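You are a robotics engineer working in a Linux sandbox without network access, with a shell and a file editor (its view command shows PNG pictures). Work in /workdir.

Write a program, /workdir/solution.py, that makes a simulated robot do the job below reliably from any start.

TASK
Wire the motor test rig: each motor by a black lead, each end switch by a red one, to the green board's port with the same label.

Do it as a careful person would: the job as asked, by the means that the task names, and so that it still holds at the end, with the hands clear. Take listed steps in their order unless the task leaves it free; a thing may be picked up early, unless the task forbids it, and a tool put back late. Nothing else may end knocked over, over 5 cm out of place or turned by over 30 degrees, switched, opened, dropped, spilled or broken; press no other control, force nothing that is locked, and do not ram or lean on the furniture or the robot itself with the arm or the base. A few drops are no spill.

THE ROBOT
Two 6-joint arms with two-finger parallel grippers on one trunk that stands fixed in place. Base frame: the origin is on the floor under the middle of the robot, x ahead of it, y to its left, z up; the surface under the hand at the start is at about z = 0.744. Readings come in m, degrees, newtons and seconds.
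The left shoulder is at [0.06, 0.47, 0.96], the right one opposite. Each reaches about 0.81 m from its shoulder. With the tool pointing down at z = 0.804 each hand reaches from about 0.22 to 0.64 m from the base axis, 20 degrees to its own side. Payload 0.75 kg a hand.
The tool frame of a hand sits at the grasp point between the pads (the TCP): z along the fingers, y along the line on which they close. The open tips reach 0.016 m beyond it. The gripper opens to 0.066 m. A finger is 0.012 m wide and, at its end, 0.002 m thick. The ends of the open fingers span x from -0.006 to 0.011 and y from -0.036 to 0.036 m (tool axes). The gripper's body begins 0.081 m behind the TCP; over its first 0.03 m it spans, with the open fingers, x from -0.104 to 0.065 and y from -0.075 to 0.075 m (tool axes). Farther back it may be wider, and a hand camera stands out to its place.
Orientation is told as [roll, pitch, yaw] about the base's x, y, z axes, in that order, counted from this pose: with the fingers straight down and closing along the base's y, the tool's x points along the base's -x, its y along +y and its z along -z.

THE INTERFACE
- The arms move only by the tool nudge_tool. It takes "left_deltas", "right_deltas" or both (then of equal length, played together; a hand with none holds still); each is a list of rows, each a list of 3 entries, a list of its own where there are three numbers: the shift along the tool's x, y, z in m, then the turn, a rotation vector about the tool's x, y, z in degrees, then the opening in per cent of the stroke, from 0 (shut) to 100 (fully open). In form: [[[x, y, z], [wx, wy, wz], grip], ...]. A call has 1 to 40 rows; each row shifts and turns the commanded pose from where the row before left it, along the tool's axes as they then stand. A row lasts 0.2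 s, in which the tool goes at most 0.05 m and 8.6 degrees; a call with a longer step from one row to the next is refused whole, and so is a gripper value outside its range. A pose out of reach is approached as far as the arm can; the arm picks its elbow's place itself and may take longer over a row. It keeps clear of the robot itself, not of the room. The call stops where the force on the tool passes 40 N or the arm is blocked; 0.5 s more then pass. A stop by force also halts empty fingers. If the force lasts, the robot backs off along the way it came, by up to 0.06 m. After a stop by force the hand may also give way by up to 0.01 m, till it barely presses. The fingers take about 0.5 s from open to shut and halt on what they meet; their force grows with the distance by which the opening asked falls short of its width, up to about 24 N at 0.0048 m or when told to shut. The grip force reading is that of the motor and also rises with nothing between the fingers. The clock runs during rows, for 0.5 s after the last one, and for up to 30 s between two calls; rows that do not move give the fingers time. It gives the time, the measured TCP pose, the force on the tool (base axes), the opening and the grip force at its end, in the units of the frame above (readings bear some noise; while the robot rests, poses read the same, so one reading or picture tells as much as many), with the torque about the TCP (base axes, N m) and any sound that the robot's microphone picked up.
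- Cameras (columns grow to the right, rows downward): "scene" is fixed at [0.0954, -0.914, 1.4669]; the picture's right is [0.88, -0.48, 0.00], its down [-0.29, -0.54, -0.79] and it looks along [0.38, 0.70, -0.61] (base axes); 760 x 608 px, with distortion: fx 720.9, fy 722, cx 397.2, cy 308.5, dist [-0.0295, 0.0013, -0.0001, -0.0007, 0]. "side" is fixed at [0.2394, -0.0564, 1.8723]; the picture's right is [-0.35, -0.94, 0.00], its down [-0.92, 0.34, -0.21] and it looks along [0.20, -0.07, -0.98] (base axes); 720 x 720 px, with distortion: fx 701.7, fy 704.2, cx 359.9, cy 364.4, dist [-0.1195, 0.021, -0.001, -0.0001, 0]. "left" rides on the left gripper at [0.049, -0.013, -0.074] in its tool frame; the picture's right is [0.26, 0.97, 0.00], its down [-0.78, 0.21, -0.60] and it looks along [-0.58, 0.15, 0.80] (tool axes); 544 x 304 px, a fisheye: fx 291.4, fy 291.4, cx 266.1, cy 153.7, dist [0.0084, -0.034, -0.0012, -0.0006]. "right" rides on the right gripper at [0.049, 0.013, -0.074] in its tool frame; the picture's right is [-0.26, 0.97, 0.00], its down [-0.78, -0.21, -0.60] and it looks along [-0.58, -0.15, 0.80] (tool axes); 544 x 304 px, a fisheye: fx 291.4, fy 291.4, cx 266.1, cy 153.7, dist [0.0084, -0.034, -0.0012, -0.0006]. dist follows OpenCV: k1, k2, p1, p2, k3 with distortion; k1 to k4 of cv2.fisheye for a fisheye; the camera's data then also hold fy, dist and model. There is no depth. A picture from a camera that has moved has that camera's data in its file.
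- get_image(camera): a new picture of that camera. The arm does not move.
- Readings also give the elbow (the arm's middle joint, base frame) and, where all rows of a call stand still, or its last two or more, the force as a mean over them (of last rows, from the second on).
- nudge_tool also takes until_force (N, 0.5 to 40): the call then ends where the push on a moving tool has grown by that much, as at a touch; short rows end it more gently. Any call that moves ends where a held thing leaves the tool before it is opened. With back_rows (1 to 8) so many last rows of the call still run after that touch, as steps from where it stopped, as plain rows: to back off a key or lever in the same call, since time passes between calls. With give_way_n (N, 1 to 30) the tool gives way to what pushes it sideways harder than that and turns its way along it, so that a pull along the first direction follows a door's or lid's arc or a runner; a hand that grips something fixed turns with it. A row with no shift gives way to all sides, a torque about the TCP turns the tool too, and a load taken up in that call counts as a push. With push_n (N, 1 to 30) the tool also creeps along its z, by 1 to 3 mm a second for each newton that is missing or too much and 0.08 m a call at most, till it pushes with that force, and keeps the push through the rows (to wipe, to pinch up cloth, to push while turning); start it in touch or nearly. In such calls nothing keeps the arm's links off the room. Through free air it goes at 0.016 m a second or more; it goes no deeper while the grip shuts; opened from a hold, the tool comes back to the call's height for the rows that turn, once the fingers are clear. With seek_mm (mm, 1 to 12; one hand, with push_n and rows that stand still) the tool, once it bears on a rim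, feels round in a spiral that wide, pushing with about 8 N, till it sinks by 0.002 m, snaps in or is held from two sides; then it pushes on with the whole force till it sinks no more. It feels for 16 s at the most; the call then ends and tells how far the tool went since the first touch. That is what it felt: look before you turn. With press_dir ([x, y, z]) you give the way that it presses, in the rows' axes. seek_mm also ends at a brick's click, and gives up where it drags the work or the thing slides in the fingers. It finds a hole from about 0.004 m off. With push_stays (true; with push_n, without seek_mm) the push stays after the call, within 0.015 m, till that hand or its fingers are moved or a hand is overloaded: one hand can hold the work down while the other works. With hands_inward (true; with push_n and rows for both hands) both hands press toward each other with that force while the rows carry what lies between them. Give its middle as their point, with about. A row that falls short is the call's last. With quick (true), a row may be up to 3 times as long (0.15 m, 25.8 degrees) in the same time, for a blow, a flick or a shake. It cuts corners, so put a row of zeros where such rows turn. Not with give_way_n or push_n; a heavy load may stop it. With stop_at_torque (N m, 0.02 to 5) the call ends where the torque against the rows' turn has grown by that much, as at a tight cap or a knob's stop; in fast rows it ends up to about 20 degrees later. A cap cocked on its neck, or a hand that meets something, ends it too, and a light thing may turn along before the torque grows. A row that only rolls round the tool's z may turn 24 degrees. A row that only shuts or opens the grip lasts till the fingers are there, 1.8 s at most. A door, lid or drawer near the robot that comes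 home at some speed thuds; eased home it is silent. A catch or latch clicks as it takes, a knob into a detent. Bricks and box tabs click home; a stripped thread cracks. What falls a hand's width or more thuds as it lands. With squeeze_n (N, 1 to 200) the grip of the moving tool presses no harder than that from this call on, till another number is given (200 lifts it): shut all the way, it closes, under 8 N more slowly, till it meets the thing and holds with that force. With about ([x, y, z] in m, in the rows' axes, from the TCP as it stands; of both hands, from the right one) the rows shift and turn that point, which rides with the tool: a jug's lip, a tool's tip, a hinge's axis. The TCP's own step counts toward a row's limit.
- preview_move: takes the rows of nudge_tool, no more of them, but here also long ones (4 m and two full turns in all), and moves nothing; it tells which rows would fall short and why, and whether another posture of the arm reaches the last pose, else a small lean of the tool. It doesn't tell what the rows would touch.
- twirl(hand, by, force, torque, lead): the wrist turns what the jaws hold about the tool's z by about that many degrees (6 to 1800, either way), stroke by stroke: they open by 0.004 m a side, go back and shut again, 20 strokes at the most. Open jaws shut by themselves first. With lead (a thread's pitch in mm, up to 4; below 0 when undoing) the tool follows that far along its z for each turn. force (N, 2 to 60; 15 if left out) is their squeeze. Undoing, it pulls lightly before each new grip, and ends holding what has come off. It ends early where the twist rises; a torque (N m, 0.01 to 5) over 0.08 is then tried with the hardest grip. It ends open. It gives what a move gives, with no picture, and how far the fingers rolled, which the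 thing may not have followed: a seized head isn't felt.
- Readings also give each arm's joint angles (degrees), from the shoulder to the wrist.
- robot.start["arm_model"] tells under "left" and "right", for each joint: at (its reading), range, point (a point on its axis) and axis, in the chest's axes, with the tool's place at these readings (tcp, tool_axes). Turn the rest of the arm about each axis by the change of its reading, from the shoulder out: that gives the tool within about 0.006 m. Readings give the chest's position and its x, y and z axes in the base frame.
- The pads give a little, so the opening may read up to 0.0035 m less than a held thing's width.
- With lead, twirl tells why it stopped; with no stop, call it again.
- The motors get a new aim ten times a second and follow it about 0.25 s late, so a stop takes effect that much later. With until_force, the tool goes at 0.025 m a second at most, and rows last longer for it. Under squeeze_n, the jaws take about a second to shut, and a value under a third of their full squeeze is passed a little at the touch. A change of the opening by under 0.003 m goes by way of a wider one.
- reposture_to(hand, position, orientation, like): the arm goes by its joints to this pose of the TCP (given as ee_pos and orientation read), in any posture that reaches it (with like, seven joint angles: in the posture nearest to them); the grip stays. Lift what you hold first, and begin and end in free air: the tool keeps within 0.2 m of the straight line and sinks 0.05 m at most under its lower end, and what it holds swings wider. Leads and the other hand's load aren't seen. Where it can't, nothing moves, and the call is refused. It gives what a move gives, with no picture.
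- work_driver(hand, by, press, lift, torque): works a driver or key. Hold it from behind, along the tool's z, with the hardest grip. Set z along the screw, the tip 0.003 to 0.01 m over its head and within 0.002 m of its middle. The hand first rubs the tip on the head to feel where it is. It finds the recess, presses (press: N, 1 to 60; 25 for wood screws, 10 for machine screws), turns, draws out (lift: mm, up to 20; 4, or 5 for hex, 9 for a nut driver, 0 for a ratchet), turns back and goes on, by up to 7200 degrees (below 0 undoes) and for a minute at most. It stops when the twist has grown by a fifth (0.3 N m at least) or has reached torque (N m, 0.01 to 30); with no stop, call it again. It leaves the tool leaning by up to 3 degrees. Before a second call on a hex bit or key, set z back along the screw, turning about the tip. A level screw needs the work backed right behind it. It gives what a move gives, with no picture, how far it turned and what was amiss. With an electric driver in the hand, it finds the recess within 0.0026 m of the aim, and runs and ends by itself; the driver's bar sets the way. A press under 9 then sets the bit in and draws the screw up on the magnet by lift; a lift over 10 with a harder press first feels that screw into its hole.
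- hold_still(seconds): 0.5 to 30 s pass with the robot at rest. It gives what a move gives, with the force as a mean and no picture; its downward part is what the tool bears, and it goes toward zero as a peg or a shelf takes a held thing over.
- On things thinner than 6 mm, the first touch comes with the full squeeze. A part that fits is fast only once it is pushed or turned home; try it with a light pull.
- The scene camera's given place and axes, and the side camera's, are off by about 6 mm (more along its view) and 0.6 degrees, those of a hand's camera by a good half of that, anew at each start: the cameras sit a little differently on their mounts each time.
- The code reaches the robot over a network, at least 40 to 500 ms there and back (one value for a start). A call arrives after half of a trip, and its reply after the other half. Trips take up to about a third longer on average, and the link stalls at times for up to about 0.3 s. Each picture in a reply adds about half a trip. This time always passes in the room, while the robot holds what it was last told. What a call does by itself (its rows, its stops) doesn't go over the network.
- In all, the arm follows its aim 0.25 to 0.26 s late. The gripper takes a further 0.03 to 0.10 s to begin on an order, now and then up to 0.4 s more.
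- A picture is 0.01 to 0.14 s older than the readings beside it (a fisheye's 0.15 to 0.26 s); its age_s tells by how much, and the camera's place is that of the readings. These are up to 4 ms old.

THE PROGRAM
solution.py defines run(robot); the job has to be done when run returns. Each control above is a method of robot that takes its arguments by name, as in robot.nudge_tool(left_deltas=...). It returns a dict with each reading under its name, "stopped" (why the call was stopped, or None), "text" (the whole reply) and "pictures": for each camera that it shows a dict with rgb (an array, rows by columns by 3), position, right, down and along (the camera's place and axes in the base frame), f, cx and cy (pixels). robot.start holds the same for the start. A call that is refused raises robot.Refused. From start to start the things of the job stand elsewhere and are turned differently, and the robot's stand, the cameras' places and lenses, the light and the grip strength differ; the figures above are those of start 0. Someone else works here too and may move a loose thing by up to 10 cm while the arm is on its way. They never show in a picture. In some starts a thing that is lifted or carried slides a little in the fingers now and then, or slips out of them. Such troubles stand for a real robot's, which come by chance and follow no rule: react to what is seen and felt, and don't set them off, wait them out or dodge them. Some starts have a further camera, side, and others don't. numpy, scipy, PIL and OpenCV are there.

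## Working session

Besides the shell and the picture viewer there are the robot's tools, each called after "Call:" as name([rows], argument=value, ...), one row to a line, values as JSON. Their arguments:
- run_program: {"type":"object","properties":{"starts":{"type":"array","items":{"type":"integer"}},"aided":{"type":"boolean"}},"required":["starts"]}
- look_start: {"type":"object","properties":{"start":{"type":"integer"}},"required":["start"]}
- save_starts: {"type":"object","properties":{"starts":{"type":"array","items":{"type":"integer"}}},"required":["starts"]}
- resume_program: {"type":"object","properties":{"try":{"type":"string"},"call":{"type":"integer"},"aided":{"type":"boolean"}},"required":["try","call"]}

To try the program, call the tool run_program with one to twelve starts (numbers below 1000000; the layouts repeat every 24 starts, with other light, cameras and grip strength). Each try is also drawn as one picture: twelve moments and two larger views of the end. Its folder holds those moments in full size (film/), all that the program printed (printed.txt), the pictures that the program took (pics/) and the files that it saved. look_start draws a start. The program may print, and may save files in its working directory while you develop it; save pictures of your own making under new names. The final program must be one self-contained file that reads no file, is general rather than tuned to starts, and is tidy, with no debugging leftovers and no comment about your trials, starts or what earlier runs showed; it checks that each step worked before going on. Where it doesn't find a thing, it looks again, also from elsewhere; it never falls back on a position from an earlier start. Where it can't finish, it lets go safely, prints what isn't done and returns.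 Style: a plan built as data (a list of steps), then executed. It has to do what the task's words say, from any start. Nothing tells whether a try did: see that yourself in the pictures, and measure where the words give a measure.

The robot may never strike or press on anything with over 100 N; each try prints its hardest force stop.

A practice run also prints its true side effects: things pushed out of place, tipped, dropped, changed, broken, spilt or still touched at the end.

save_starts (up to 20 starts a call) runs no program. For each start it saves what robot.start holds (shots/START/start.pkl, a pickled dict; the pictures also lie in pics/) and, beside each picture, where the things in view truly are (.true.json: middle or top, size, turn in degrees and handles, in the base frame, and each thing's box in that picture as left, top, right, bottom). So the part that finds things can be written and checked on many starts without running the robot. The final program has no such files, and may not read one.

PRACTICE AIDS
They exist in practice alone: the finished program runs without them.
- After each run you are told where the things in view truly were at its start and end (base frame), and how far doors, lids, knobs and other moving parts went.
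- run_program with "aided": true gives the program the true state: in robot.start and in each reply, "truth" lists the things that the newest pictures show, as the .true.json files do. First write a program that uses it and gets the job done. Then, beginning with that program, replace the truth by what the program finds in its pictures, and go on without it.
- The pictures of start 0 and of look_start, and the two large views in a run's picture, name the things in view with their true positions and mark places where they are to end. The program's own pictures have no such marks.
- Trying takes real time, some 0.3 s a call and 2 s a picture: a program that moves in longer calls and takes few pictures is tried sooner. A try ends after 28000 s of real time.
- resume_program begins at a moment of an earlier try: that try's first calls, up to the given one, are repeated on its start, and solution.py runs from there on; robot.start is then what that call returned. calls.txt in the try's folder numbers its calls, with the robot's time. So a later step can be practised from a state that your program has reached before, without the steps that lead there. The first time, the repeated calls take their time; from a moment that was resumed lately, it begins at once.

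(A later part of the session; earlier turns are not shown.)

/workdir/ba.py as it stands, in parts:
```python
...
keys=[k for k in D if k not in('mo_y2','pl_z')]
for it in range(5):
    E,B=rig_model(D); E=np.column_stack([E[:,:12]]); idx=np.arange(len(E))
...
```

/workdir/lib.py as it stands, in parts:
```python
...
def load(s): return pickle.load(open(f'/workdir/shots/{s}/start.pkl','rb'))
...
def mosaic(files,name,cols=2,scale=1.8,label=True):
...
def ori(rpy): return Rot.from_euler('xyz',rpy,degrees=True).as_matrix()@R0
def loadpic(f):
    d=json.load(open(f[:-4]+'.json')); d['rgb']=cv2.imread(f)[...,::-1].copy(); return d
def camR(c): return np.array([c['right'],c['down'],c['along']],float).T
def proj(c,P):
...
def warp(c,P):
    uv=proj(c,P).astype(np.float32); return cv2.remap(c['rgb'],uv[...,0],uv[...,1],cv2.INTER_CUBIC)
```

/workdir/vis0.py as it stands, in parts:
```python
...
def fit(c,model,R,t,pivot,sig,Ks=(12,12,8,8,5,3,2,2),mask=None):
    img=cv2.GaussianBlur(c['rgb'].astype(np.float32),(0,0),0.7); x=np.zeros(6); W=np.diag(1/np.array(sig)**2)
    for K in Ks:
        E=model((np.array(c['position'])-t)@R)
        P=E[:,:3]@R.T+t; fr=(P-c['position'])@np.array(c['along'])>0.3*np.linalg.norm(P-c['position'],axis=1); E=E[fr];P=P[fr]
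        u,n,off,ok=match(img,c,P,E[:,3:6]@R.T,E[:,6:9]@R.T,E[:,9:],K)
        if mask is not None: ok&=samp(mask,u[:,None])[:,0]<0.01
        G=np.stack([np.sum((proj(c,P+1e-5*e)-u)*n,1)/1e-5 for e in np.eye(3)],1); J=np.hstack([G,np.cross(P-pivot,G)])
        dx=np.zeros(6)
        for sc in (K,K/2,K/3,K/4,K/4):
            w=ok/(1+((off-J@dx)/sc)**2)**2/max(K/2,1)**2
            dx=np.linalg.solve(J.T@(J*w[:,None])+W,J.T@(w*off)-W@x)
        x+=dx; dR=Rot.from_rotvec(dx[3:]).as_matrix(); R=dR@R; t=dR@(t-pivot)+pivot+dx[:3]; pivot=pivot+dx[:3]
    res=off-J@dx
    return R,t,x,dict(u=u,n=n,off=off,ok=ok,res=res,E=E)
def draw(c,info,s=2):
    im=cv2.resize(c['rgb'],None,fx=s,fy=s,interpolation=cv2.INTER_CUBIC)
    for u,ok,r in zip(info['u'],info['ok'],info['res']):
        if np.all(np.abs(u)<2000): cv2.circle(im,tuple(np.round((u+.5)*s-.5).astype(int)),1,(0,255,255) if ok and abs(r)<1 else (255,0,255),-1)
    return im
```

View /workdir/v/a.png

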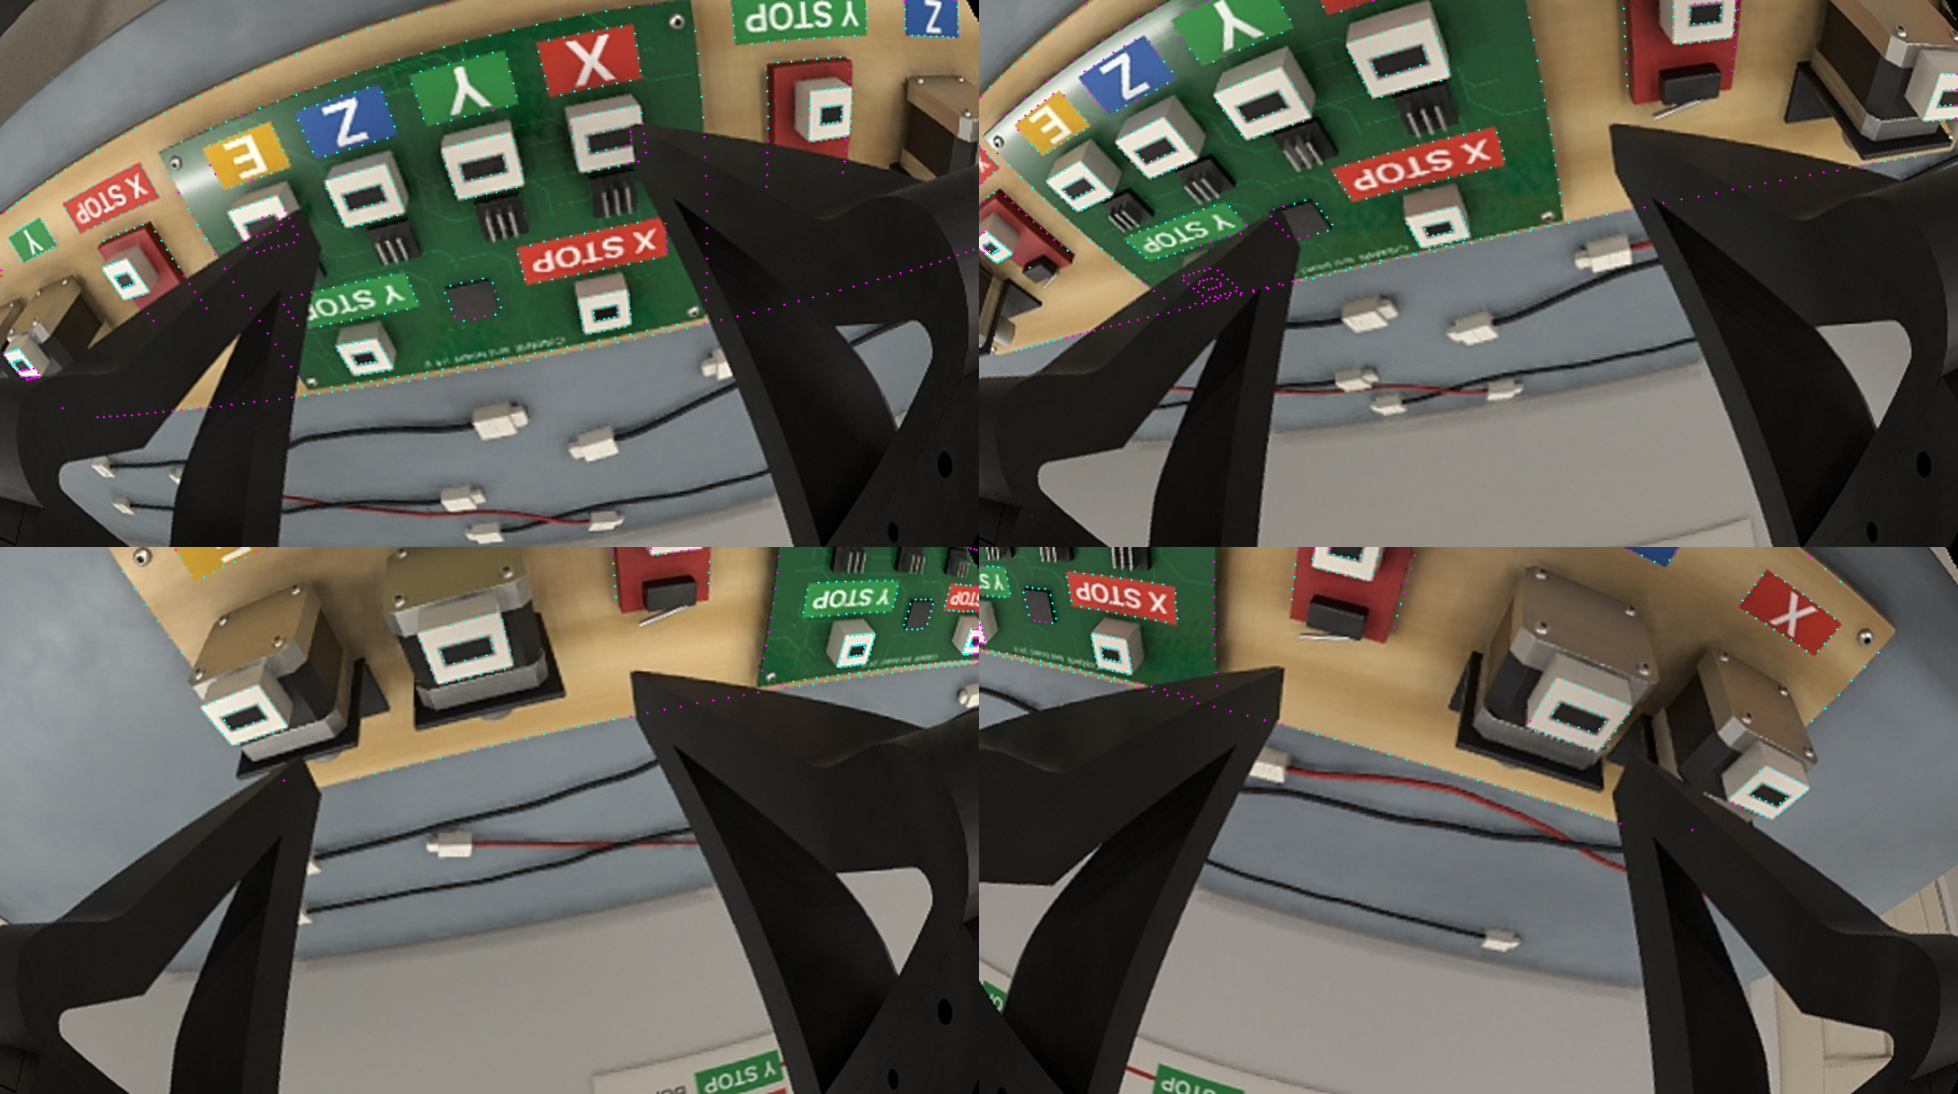

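```bash
cd /workdir; cat >> vis0.py <<'E'
PD=dict(t=11,wm=17,ws=13,L=19,r=0.5,nt=5,nm=12,ns=8,nl=8,cl=1.5,ci=1.0)
def plug_verts(D,motor):
    w=D['wm'] if motor else D['ws']; nw=D['nm'] if motor else D['ns']; h=np.array([D['t'],w,D['L']])/2
    sg=np.array([(a,b,c) for a in(-1,1) for b in(-1,1) for c in(-1,1)])
    body=np.vstack([sg*(h-D['r']*(1-e)) for e in np.eye(3)])-[0,0,h[2]]
    q=sg[::2,:2]
    nose=np.vstack([np.column_stack([q*(np.array([D['nt'],nw])/2-i),np.full(4,z)]) for i,z in((0,0),(0,D['nl']-D['cl']),(D['ci'],D['nl']))])
    sharp=sg*(h-0.3*D['r'])-[0,0,h[2]]
    return np.vstack([body,nose,sharp])/1000
def plug_edges(V,eye,step=0.0012):
    f=-eye/np.linalg.norm(eye); a=np.cross(f,[0.3,0.5,0.8]); a/=np.linalg.norm(a); b=np.cross(f,a)
    def flat(P): d=P-eye; return (np.stack([d@a,d@b],-1)/(d@f)[...,None]*np.linalg.norm(eye)*1000).astype(np.float32)
    uv=flat(V); parts=[np.arange(24),np.arange(24,36)]; hulls=[p[cv2.convexHull(uv[p],returnPoints=False)[:,0]] for p in parts]; out=[]
    for k,h in enumerate(hulls):
        mid=V[parts[k]].mean(0)
        for i,j in zip(h,np.roll(h,-1)):
            l=np.linalg.norm(uv[i]-uv[j])/1000
            if l<0.0012: continue
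            n=max(1,int(l/step))
            for s in (np.arange(n)+.5)/n:
                P=V[i]+s*(V[j]-V[i])
                if cv2.pointPolygonTest(uv[hulls[1-k]],tuple(map(float,flat(P))),True)>-0.5: continue
                T=(V[j]-V[i])/np.linalg.norm(V[j]-V[i]); O=np.cross(T,P-eye); O*=np.sign(O@(P-mid))/np.linalg.norm(O)
                out.append((*P,*T,*O,.4,.55,.73,i,j,s))
    return np.array(out)
def rays(c,uv):
    uv=np.asarray(uv,float); x=(uv[...,0]-c['cx'])/c['f']; y=(uv[...,1]-c['cy'])/c['fy']; k=c['dist']; rd=np.hypot(x,y)+1e-12; t=rd.copy()
    for _ in range(8): t=rd/(1+k[0]*t**2+k[1]*t**4+k[2]*t**6+k[3]*t**8)
    return np.stack([x/rd*np.sin(t),y/rd*np.sin(t),np.cos(t)],-1)@camR(c).T
def plug_R(yaw):
    n=np.array([np.cos(yaw),np.sin(yaw),0]); x=np.array([0,0,1.]); return np.column_stack([x,np.cross(n,x),n])
E
sed -i 's/E\[:,9:\],K)/E[:,9:12],K)/' vis0.py
cat > ba2.py <<'E'
from lib import *
from vis0 import *
from scipy.optimize import least_squares
np.set_printoptions(precision=2,suppress=True,linewidth=200)
d='runs/003_start0/pics/'
L=pickle.load(open('runs/004_start0/log.pkl','rb'))
P3=lambda n: loadpic(d+n+'_right.png')
items=[(P3('018'),(256,73),93,1),(P3('021'),(257,88),93,1),(P3('018'),(225,209),92,1),(P3('024'),(272,45),93,1),(P3('024'),(352,79),-80,1),(P3('018'),(491,13),-87,0),(P3('018'),(369,244),69,0),(P3('007'),(245,226),93,1),(P3('007'),(310,242),-80,1),(P3('021'),(506,107),-87,0)]
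for e in L[-3:]:
    c=e['pic']
    for p,yaw,m in (([0.409,0.202,0.746],103,1),([0.45,0.256,0.745],89,0)):
        u=proj(c,p); v=c['rgb'].min(-1)>150; n,lab,st,ce=cv2.connectedComponentsWithStats(v.astype(np.uint8))
        ce=ce[1:][st[1:,4]>150]; k=np.argmin(np.linalg.norm(ce-u,axis=1))
        if np.linalg.norm(ce[k]-u)<40: items.append((c,ce[k],yaw,m))
poses=[]
for c,u,yaw,m in items:
    r=rays(c,u); p=np.array(c['position']); p=p+r*(0.746-p[2])/r[2]; R=plug_R(np.radians(yaw)); poses.append((R,p+R[:,2]*0.007))
D=dict(PD); keys=[k for k in D if k not in('wm',)]
for it in range(6):
    obs=[];infos=[]
    for i,(c,u,yaw,m) in enumerate(items):
        V=plug_verts(D,m)
        R,t,x,info=fit(c,lambda eye:plug_edges(V,eye),*poses[i],poses[i][1],[.01]*3+[.05]*3,(8,6,4,3,3,2,2) if it<2 else (3,2,2))
        poses[i]=(R,t);ok=info['ok'];infos.append(info)
        obs.append((info['E'][ok,12:],info['u'][ok]+info['n'][ok]*info['off'][ok,None],info['n'][ok]))
    def res(v):
        DD=dict(D); DD.update(zip(keys,v)); out=[]
        for i,((c,_,_,m),(E,u,n)) in enumerate(zip(items,obs)):
            V=plug_verts(DD,m); P=V[E[:,0].astype(int)]*(1-E[:,2:])+V[E[:,1].astype(int)]*E[:,2:]
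            x=v[len(keys)+6*i:][:6]; R,t=poses[i]; Rn=Rot.from_rotvec(x[3:]/30).as_matrix()@R
            out.append(np.sum((proj(c,P@Rn.T+t+x[:3]/1000)-u)*n,1)); out.append(Rn[:2,0]/0.035*0.3)
        return np.concatenate(out)
    r=least_squares(res,np.r_[[D[k] for k in keys],np.zeros(6*len(items))],loss='cauchy',f_scale=0.5,max_nfev=10)
    D.update(zip(keys,r.x))
    for i in range(len(items)):
        x=r.x[len(keys)+6*i:][:6];R,t=poses[i];poses[i]=(Rot.from_rotvec(x[3:]/30).as_matrix()@R,t+x[:3]/1000)
    print(it,np.median(np.abs(r.fun)),{k:round(float(v),2) for k,v in D.items()})
o=[]
for (c,u,_,m),(R,t),info in zip(items,poses,infos):
    print(m,t*1000,R[:,0])
    im=np.pad(draw(c,info,4),((200,200),(200,200),(0,0))); x,y=(np.array(u)*4).astype(int); o.append(im[y+30:y+370,x+30:x+370])
mosaic(o,'a',5,1)
E
time python3 ba2.py
```

```text
0 0.14015605088191785 {'t': 10.87, 'wm': 17.0, 'ws': 13.31, 'L': 20.19, 'r': 0.17, 'nt': 4.89, 'nm': 12.21, 'ns': 8.39, 'nl': 7.54, 'cl': 1.63, 'ci': 1.08}
1 0.15647001891125772 {'t': 10.82, 'wm': 17.0, 'ws': 13.52, 'L': 20.64, 'r': -0.33, 'nt': 5.26, 'nm': 12.36, 'ns': 8.61, 'nl': 7.67, 'cl': 1.0, 'ci': 1.69}
2 0.1559007969397328 {'t': 10.16, 'wm': 17.0, 'ws': 13.43, 'L': 20.48, 'r': -0.51, 'nt': 5.12, 'nm': 12.88, 'ns': 9.1, 'nl': 8.42, 'cl': 1.33, 'ci': 1.44}
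3 0.15372856473684796 {'t': 10.13, 'wm': 17.0, 'ws': 13.1, 'L': 20.75, 'r': -0.78, 'nt': 5.35, 'nm': 13.38, 'ns': 9.19, 'nl': 9.0, 'cl': 1.07, 'ci': 1.92}
4 0.16491601382071228 {'t': 9.6, 'wm': 17.0, 'ws': 13.02, 'L': 20.77, 'r': -1.23, 'nt': 5.34, 'nm': 14.05, 'ns': 9.71, 'nl': 9.82, 'cl': 1.35, 'ci': 1.83}
5 0.1528430430280857 {'t': 9.82, 'wm': 17.0, 'ws': 13.02, 'L': 20.8, 'r': -0.97, 'nt': 5.23, 'nm': 13.66, 'ns': 9.4, 'nl': 9.27, 'cl': 1.4, 'ci': 1.66}
1 [ 454.87 -187.41  724.54] [ 0.04 -0.01  1.  ]
1 [ 444.92 -190.23  726.06] [ 0.03 -0.03  1.  ]
1 [ 554.51 -240.75  719.76] [-0.02 -0.05  1.  ]
1 [ 453.62 -185.74  716.6 ] [ 0.03 -0.02  1.  ]
1 [ 501.34 -144.32  717.83] [ 0.05 -0.01  1.  ]
0 [442.64 -55.69 727.32] [-0.02  0.04  1.  ]
0 [ 637.51 -132.79  722.26] [ 0.02 -0.    1.  ]
1 [ 479.21 -196.07  714.33] [ 0.02 -0.01  1.  ]
1 [ 526.99 -154.26  715.8 ] [0.06 0.02 1.  ]
0 [ 600.93 -244.8   737.09] [ 0.02 -0.22  0.97]
1 [406.86 207.34 714.7 ] [0.02 0.01 1.  ]
0 [461.03 271.97 723.61] [ 0.2  -0.22  0.96]
1 [387.93 181.96 710.03] [ 0.   -0.06  1.  ]
0 [451.19 262.7  733.33] [-0.03 -0.03  1.  ]
1 [393.81 198.9  715.78] [0.01 0.02 1.  ]
0 [452.63 267.1  734.89] [-0.05 -0.03  1.  ]
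real	0m37.173s
user	0m41.521s
sys	0m0.479s
```

View /workdir/v/a.png

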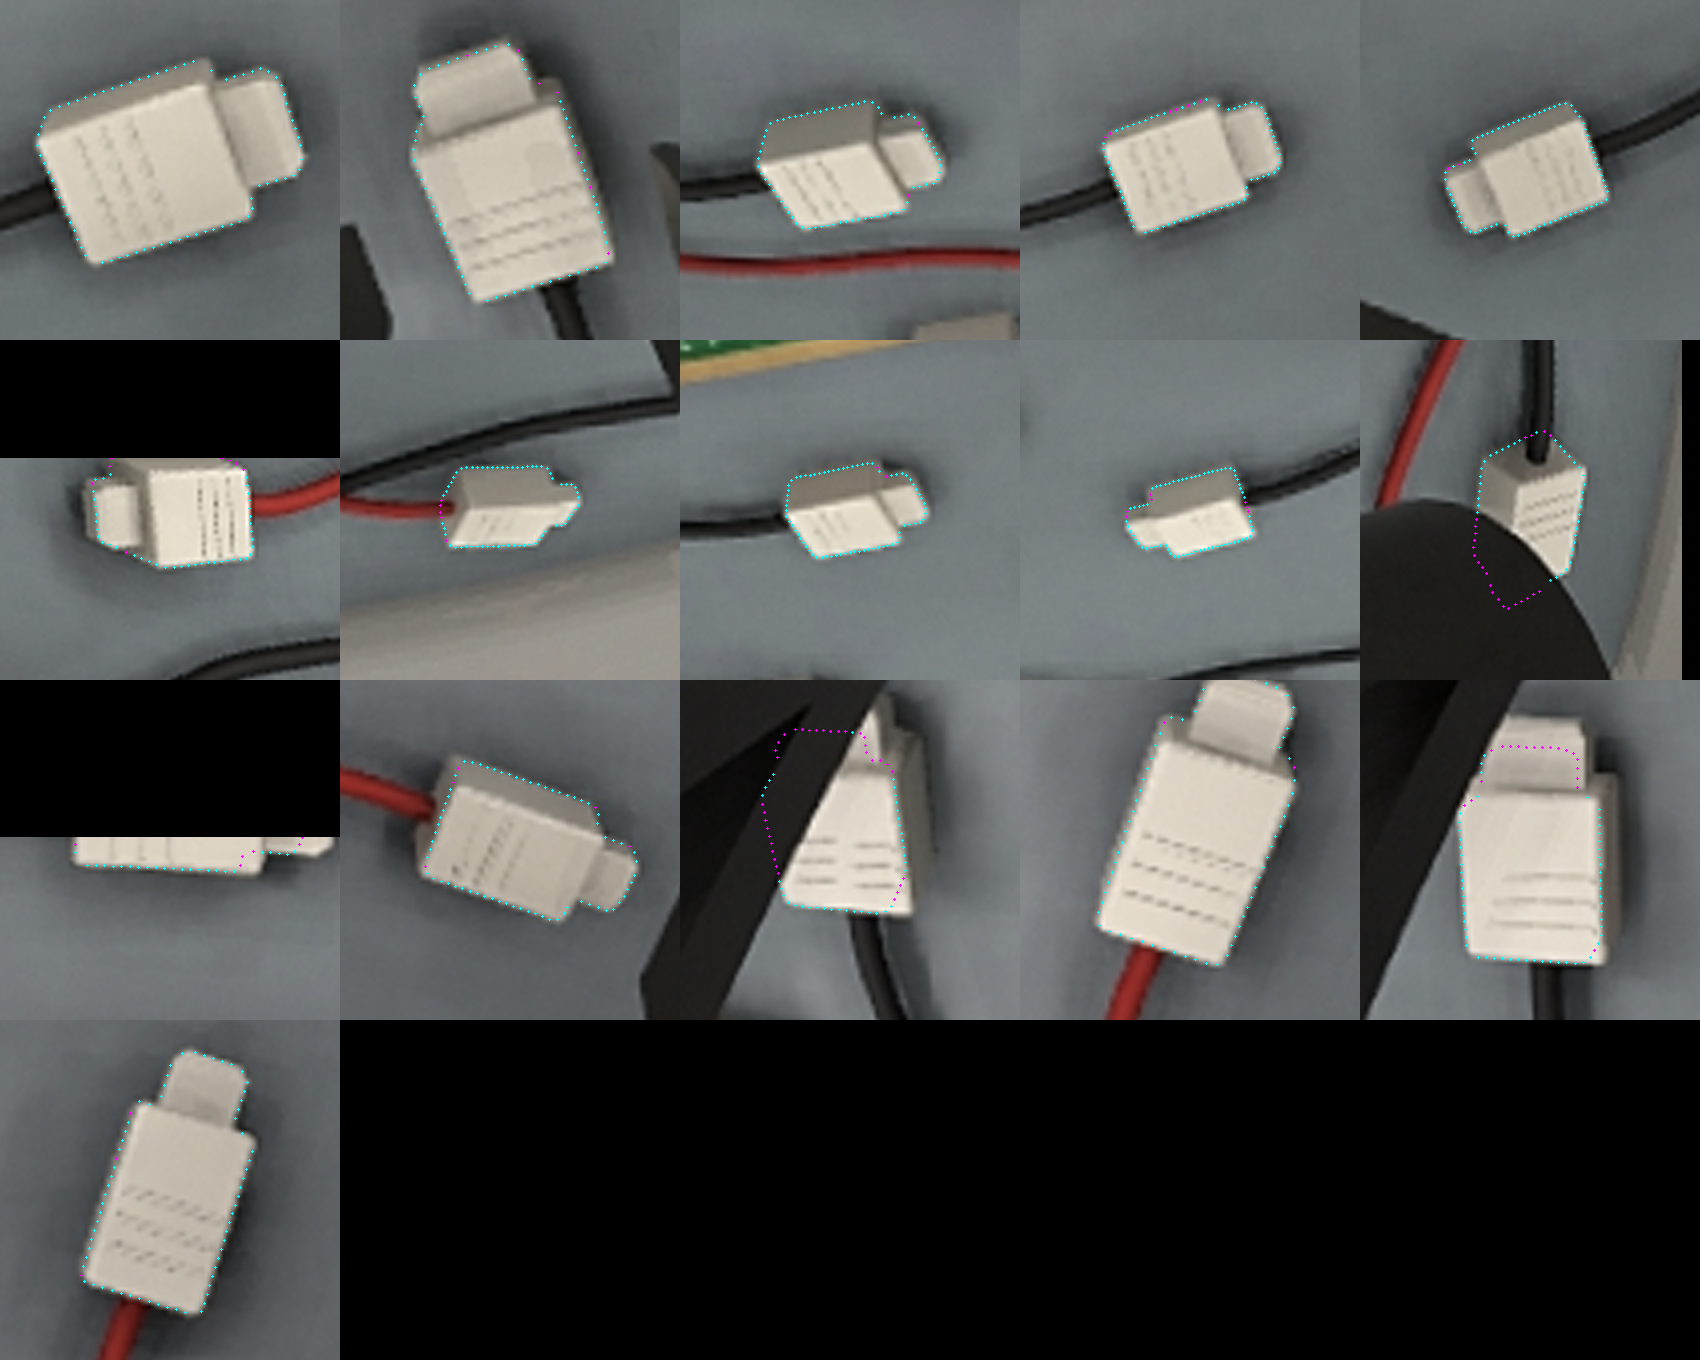

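```bash
cd /workdir; python3 -c "
from lib import *
from vis0 import *
np.set_printoptions(precision=1,suppress=True,linewidth=200)
outs=[]
for h in ('right','left'):
  for sgn in (1,-1):
    acc=[]
    for s in range(24):
        d=load(s);c=d['pictures'][h];R=ori(d[h+'_orientation']);p=np.array(d[h+'_ee_pos'])
        X,Z=np.meshgrid(np.arange(0.03,-0.04,-0.00015),np.arange(-0.05,0.03,0.00015))
        acc.append(warp(c,p+np.stack([X,0*X+sgn*d[h+'_opening']/2,Z],-1)@R.T))
    im=np.clip(np.mean(acc,0)*2,0,255).astype(np.uint8)
    for x in np.arange(-0.035,0.03,0.005): 
        u=int(round((0.03-x)/0.00015)); im[::4,u]=(255,0,0); cv2.putText(im,'%d'%round(x*1000),(u-10,530),0,0.35,(0,0,255))
    for z in np.arange(-0.045,0.03,0.005): 
        v=int(round((z+0.05)/0.00015)); im[v,::4]=(255,0,0); cv2.putText(im,'%d'%round(z*1000),(0,v),0,0.35,(0,255,255))
    outs.append(im)
  print([ (ori(load(s)[h+'_orientation']).T@(load(s)['pictures'][h]['position']-np.array(load(s)[h+'_ee_pos']))*1000) for s in range(3)], ori(d[h+'_orientation']).T@camR(c)*100)
mosaic(outs,'a',4,1)
"
```

```text
[array([ 48.1,  12.1, -74. ]), array([ 48.1,  13.7, -73.7]), array([ 47.3,  13. , -74.2])] [[-25.5 -77.7 -57.6]
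 [ 96.7 -20.5 -15.1]
 [ -0.  -59.5  80.4]]
[array([ 49. , -12.4, -74.6]), array([ 48.7, -13.3, -74.6]), array([ 49.1, -13.1, -74.5])] [[ 25.6 -77.7 -57.5]
 [ 96.7  20.5  15.3]
 [ -0.1 -59.5  80.4]]
```

View /workdir/v/a.png

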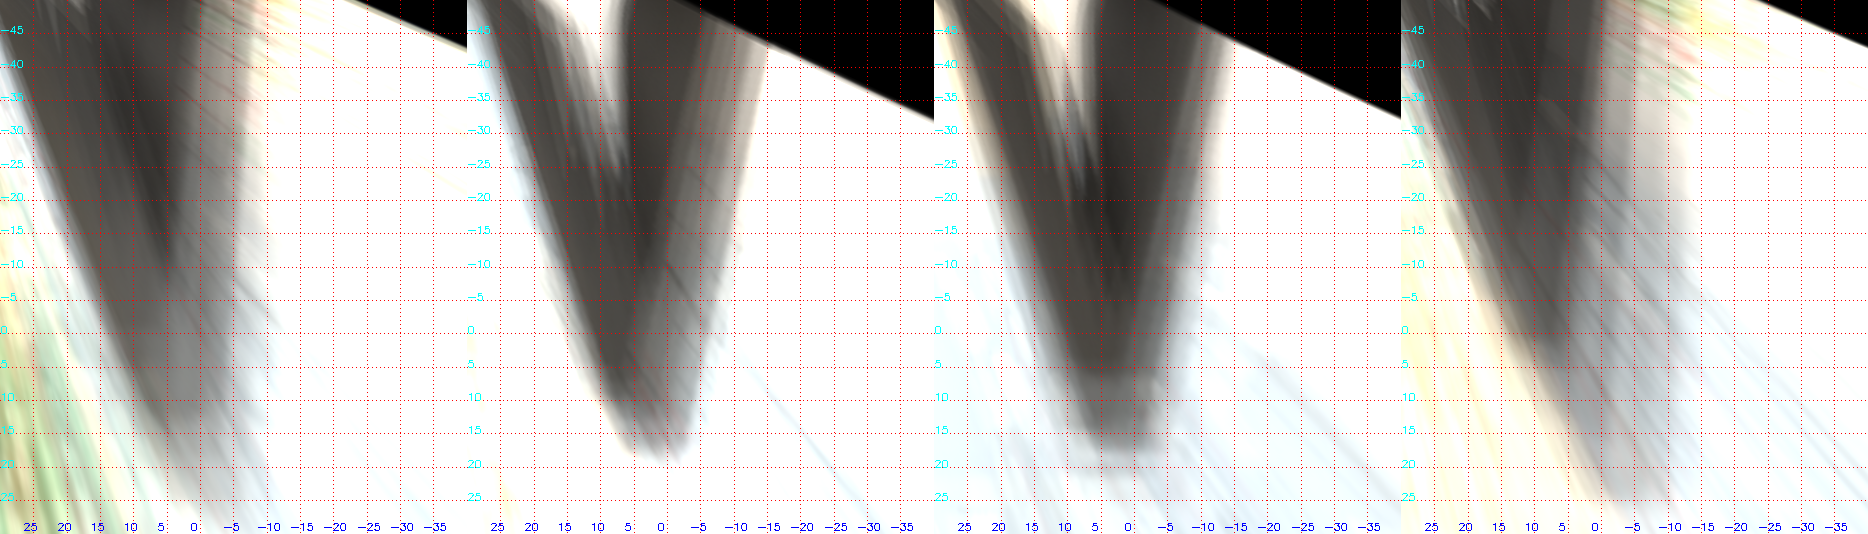

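```bash
cd /workdir; cat >> vis0.py <<'E'
FD=dict(xb=-3,sb=-0.2,xf=6,sf=0.3,sy=0.25,yo=2)
def finger_edges(D,op):
    out=[]
    for s in (1,-1):
        y=op*500
        for a,b,o,n in (((D['xb'],y,16),(D['xb']+50*D['sb'],y,-34),(-1,0,0),25),((D['xb'],y,16),(D['xf'],y,16),(0,0,1),8),((D['xf'],y+D['yo'],16),(D['xf']+40*D['sf'],y+D['yo']+40*D['sy'],-24),(1,1,0),25)):
            a,b,o=[np.array(v)*[1,s,1]/1000 for v in (a,b,o)]
            if o[2]: o=np.array([0,-s*1.,0.])
            elif o[0]<0: o=np.array([0,-s*1.,0.])
            for k in (np.arange(n)+1)/(n+1): out.append((*(a+k*(b-a)),*((b-a)/np.linalg.norm(b-a)),*(o/np.linalg.norm(o)),-.58,-.58,-.58))
    return np.array(out)
E
cat > ba3.py <<'E'
from lib import *
from vis0 import *
from scipy.optimize import least_squares
np.set_printoptions(precision=2,suppress=True,linewidth=200)
def toolcam(c,h):
    c=dict(c); s=1 if h=='right' else -1
    c['position']=np.array([0.049,0.013*s,-0.074]); c['right']=np.array([-.2553*s,.9669,0]); c['down']=np.array([-.777,-.205*s,-.595]); c['along']=np.array([-.5755,-.152*s,.8036]); return c
items=[]
for s in range(24):
    d=load(s)
    for h in('left','right'): items.append((toolcam(d['pictures'][h],h),d[h+'_opening']))
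d='runs/003_start0/pics/'
extra=[(toolcam(loadpic(d+'018_right.png'),'right'),0.066),(toolcam(loadpic(d+'021_right.png'),'right'),0.0264)]
D=dict(FD);keys=['xb','sb','xf','sf','sy']
poses=[(np.eye(3),np.zeros(3)) for _ in items]
for it in range(4):
    obs=[];infos=[]
    for i,(c,op) in enumerate(items):
        E=finger_edges(D,op)
        R,t,x,info=fit(c,lambda eye:E,np.eye(3),np.zeros(3),c['position'],[.003]*3+[.004]*3,(20,20,14,10,8,5,3,2,2))
        poses[i]=(R,t);ok=info['ok']&(np.abs(info['res'])<2);infos.append(info); assert len(ok)==len(E)
        obs.append((ok,info['u'][ok]+info['n'][ok]*info['off'][ok,None],info['n'][ok]))
    def res(v):
        DD=dict(D); DD.update(zip(keys,v)); out=[];ts=[]; P=finger_edges(DD,0.066)[:,:3]
        for i,((c,op),(ok,u,n)) in enumerate(zip(items,obs)):
            x=v[len(keys)+3*i:][:3]; R,t=poses[i]; Q=P[ok].copy(); Q[:,1]+=np.sign(Q[:,1])*(op-0.066)/2
            out.append(np.sum((proj(c,Q@R.T+t+x/1000)-u)*n,1)); ts.append(t*1000+x)
        ts=np.array(ts)*[1,1,1]
        return np.concatenate(out+[ts.mean(0)*0.5])
    r=least_squares(res,np.r_[[D[k] for k in keys],np.zeros(3*len(items))],loss='soft_l1',f_scale=0.5,max_nfev=6)
    D.update(zip(keys,r.x)); ts=np.array([t for R,t in poses])*1000
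    print(it,np.median(np.abs(r.fun)),{k:round(float(v),3) for k,v in D.items()},ts.mean(0),ts.std(0),[o[0].sum() for o in obs[:16]])
o=[draw(items[i][0],infos[i]) for i in (0,5,8,11)]
for c,op in extra:
    E=finger_edges(D,op); R,t,x,info=fit(c,lambda eye:E,np.eye(3),np.zeros(3),c['position'],[.003]*3+[.004]*3,(20,20,14,10,8,5,3,2,2)); print(t*1000,poses[1][1]*1000,np.degrees(x[3:])); o.append(draw(c,info))
mosaic(o,'a',3,0.6)
E
time python3 ba3.py; grep -n "\-90\]" runs/003_start0/printed.txt | cut -c1-200
```

```text
0 0.24843075218404162 {'xb': -2.795, 'sb': -0.207, 'xf': 6.698, 'sf': 0.229, 'sy': 0.384, 'yo': 2.0} [ 2.32 -0.14 -0.45] [2.62 2.1  2.9 ] [np.int64(86), np.int64(76), np.int64(94), np.int64(88), np.int64(83), np.int64(93), np.int64(89), np.int64(95), np.int64(89), np.int64(86), np.int64(89), np.int64(55), np.int64(88), np.int64(94), np.int64(83), np.int64(84)]
1 0.1866934585392379 {'xb': -1.495, 'sb': -0.21, 'xf': 8.11, 'sf': 0.21, 'sy': 0.406, 'yo': 2.0} [ 2.34 -0.19 -0.6 ] [2.99 2.05 3.  ] [np.int64(102), np.int64(97), np.int64(99), np.int64(101), np.int64(95), np.int64(101), np.int64(99), np.int64(102), np.int64(102), np.int64(95), np.int64(98), np.int64(95), np.int64(101), np.int64(101), np.int64(96), np.int64(100)]
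2 0.15472770225548324 {'xb': -0.281, 'sb': -0.211, 'xf': 9.338, 'sf': 0.207, 'sy': 0.408, 'yo': 2.0} [ 1.15 -0.19 -0.53] [3.02 2.07 2.96] [np.int64(101), np.int64(97), np.int64(100), np.int64(101), np.int64(94), np.int64(102), np.int64(99), np.int64(102), np.int64(102), np.int64(97), np.int64(98), np.int64(97), np.int64(102), np.int64(103), np.int64(96), np.int64(101)]
3 0.1550765136975203 {'xb': -0.259, 'sb': -0.212, 'xf': 9.366, 'sf': 0.206, 'sy': 0.408, 'yo': 2.0} [-0.02 -0.2  -0.57] [3.03 2.08 2.97] [np.int64(100), np.int64(96), np.int64(99), np.int64(101), np.int64(95), np.int64(102), np.int64(99), np.int64(102), np.int64(102), np.int64(96), np.int64(98), np.int64(97), np.int64(102), np.int64(105), np.int64(96), np.int64(101)]
[ 1.83 -0.42 -1.23] [ 1.85 -0.38 -1.29] [ 0.21  0.04 -0.14]
[ 1.61 -0.88 -0.62] [ 1.85 -0.38 -1.29] [ 0.16 -0.05 -0.13]
38:GO right [ 0.45 -0.19  0.79] [0, 0, -90] -> [0.4525, -0.1875, 0.7925] [0.3, 0.5, -89.9] [1.4, 1.2, 0.6] 18.4 None [] 1.77
real	0m48.985s
user	0m52.558s
sys	0m0.498s
```

View /workdir/v/a.png

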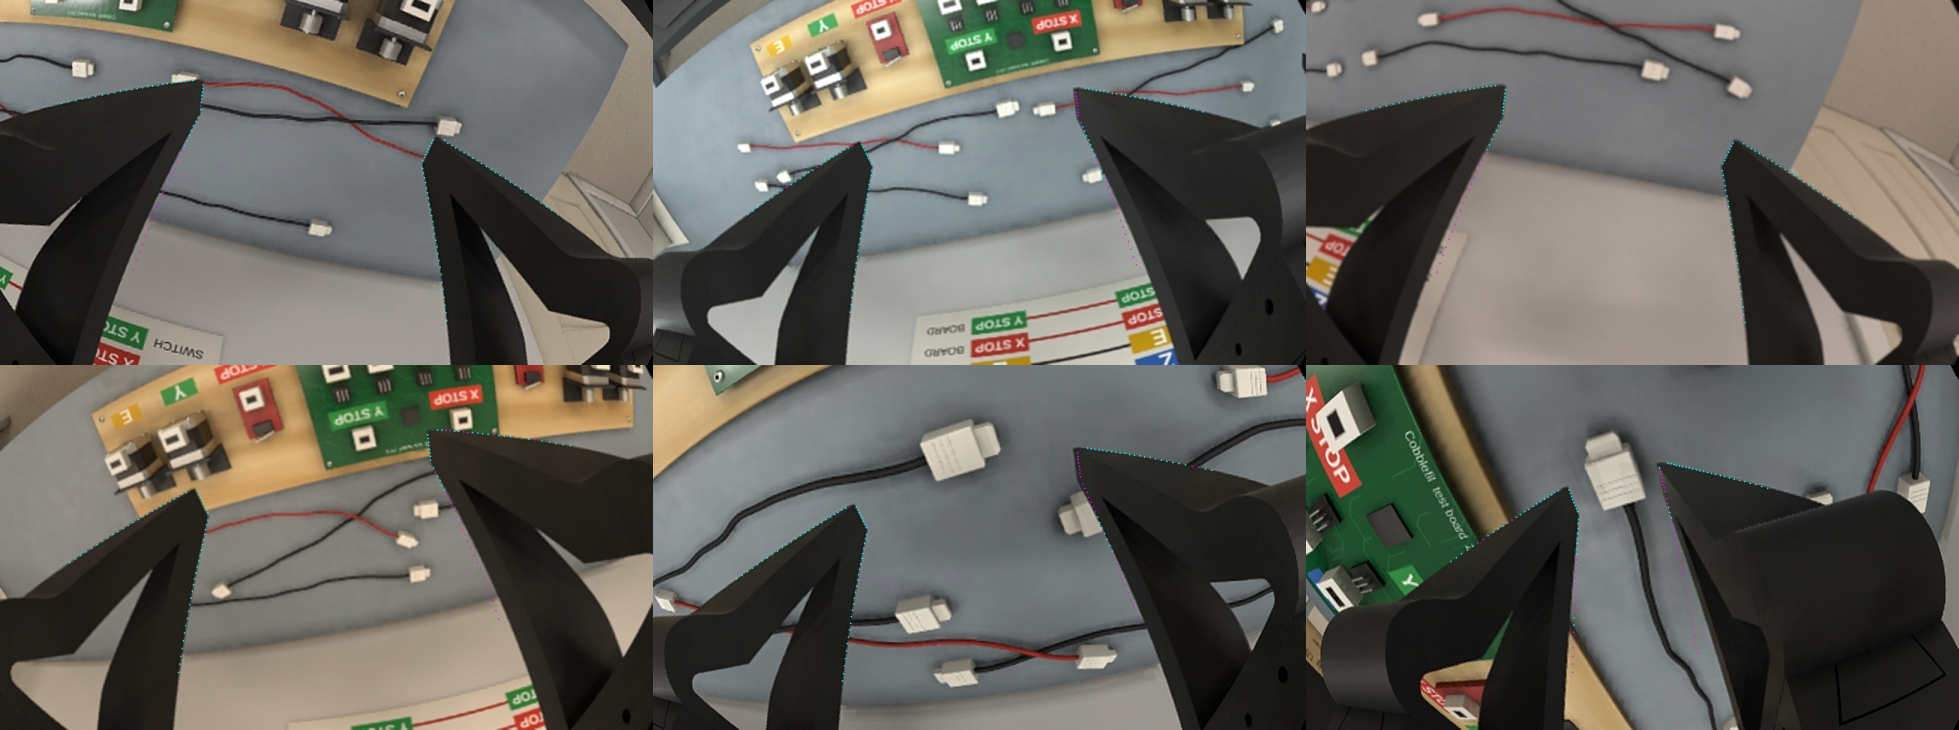

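```bash
cd /workdir; python3 - <<'E'
s=open('vis0.py').read()
s=s.replace("FD=dict(xb=-3,sb=-0.2,xf=6,sf=0.3,sy=0.25,yo=2)","FD=dict(xb=-3,sb=-0.25,xf=6.5,sf=0.22,sy=0.4,yo=2,by=0.06)").replace("(D['xb']+50*D['sb'],y,-34)","(D['xb']+50*D['sb'],y+50*D['by'],-34)")
open('vis0.py','w').write(s)
s=open('ba3.py').read().replace("keys=['xb','sb','xf','sf','sy']","keys=['xb','sb','xf','sf','sy','by','yo']").replace("[o[0].sum() for o in obs[:16]]","np.array([o[0].sum() for o in obs[:16]])").replace("range(4)","range(5)").replace("ts.mean(0)*0.5","ts.mean(0)*2")
open('ba3.py','w').write(s)
E
python3 ba3.py
```

```text
0 0.2183930879471574 {'xb': -2.491, 'sb': -0.382, 'xf': 6.77, 'sf': 0.196, 'sy': 0.442, 'yo': 2.767, 'by': 0.105} [ 2.09 -0.2   1.  ] [2.96 2.12 2.74] [107 106 105 103 103 108 106 101 107 104  99  97 109 105 102 110]
1 0.10903561764144995 {'xb': -1.166, 'sb': -0.364, 'xf': 8.384, 'sf': 0.198, 'sy': 0.431, 'yo': 3.124, 'by': 0.101} [ 2.18 -0.21 -0.18] [3.16 2.12 3.43] [115 116 116 116 116 113 116 115 116 114 114 113 116 116 113 116]
2 0.09810373881899143 {'xb': -0.536, 'sb': -0.363, 'xf': 8.956, 'sf': 0.2, 'sy': 0.427, 'yo': 3.277, 'by': 0.1} [ 0.54 -0.21 -0.3 ] [3.16 2.12 3.4 ] [116 116 116 115 115 113 116 115 116 113 114 112 116 116 113 116]
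3 0.0962301347352364 {'xb': -0.615, 'sb': -0.363, 'xf': 8.859, 'sf': 0.2, 'sy': 0.427, 'yo': 3.334, 'by': 0.1} [-0.08 -0.21 -0.3 ] [3.16 2.12 3.41] [116 116 116 115 116 113 116 115 116 113 115 112 116 116 114 116]
4 0.09665582882442156 {'xb': -0.619, 'sb': -0.363, 'xf': 8.859, 'sf': 0.199, 'sy': 0.428, 'yo': 3.339, 'by': 0.1} [-0.   -0.21 -0.3 ] [3.16 2.12 3.41] [116 115 116 115 116 114 116 115 116 113 115 112 116 116 114 116]
[ 1.56 -1.26  0.14] [ 1.56 -1.26  0.15] [ 0.21 -0.02 -0.28]
[ 0.69 -1.51  1.81] [ 1.56 -1.26  0.15] [ 0.22 -0.07 -0.09]
```

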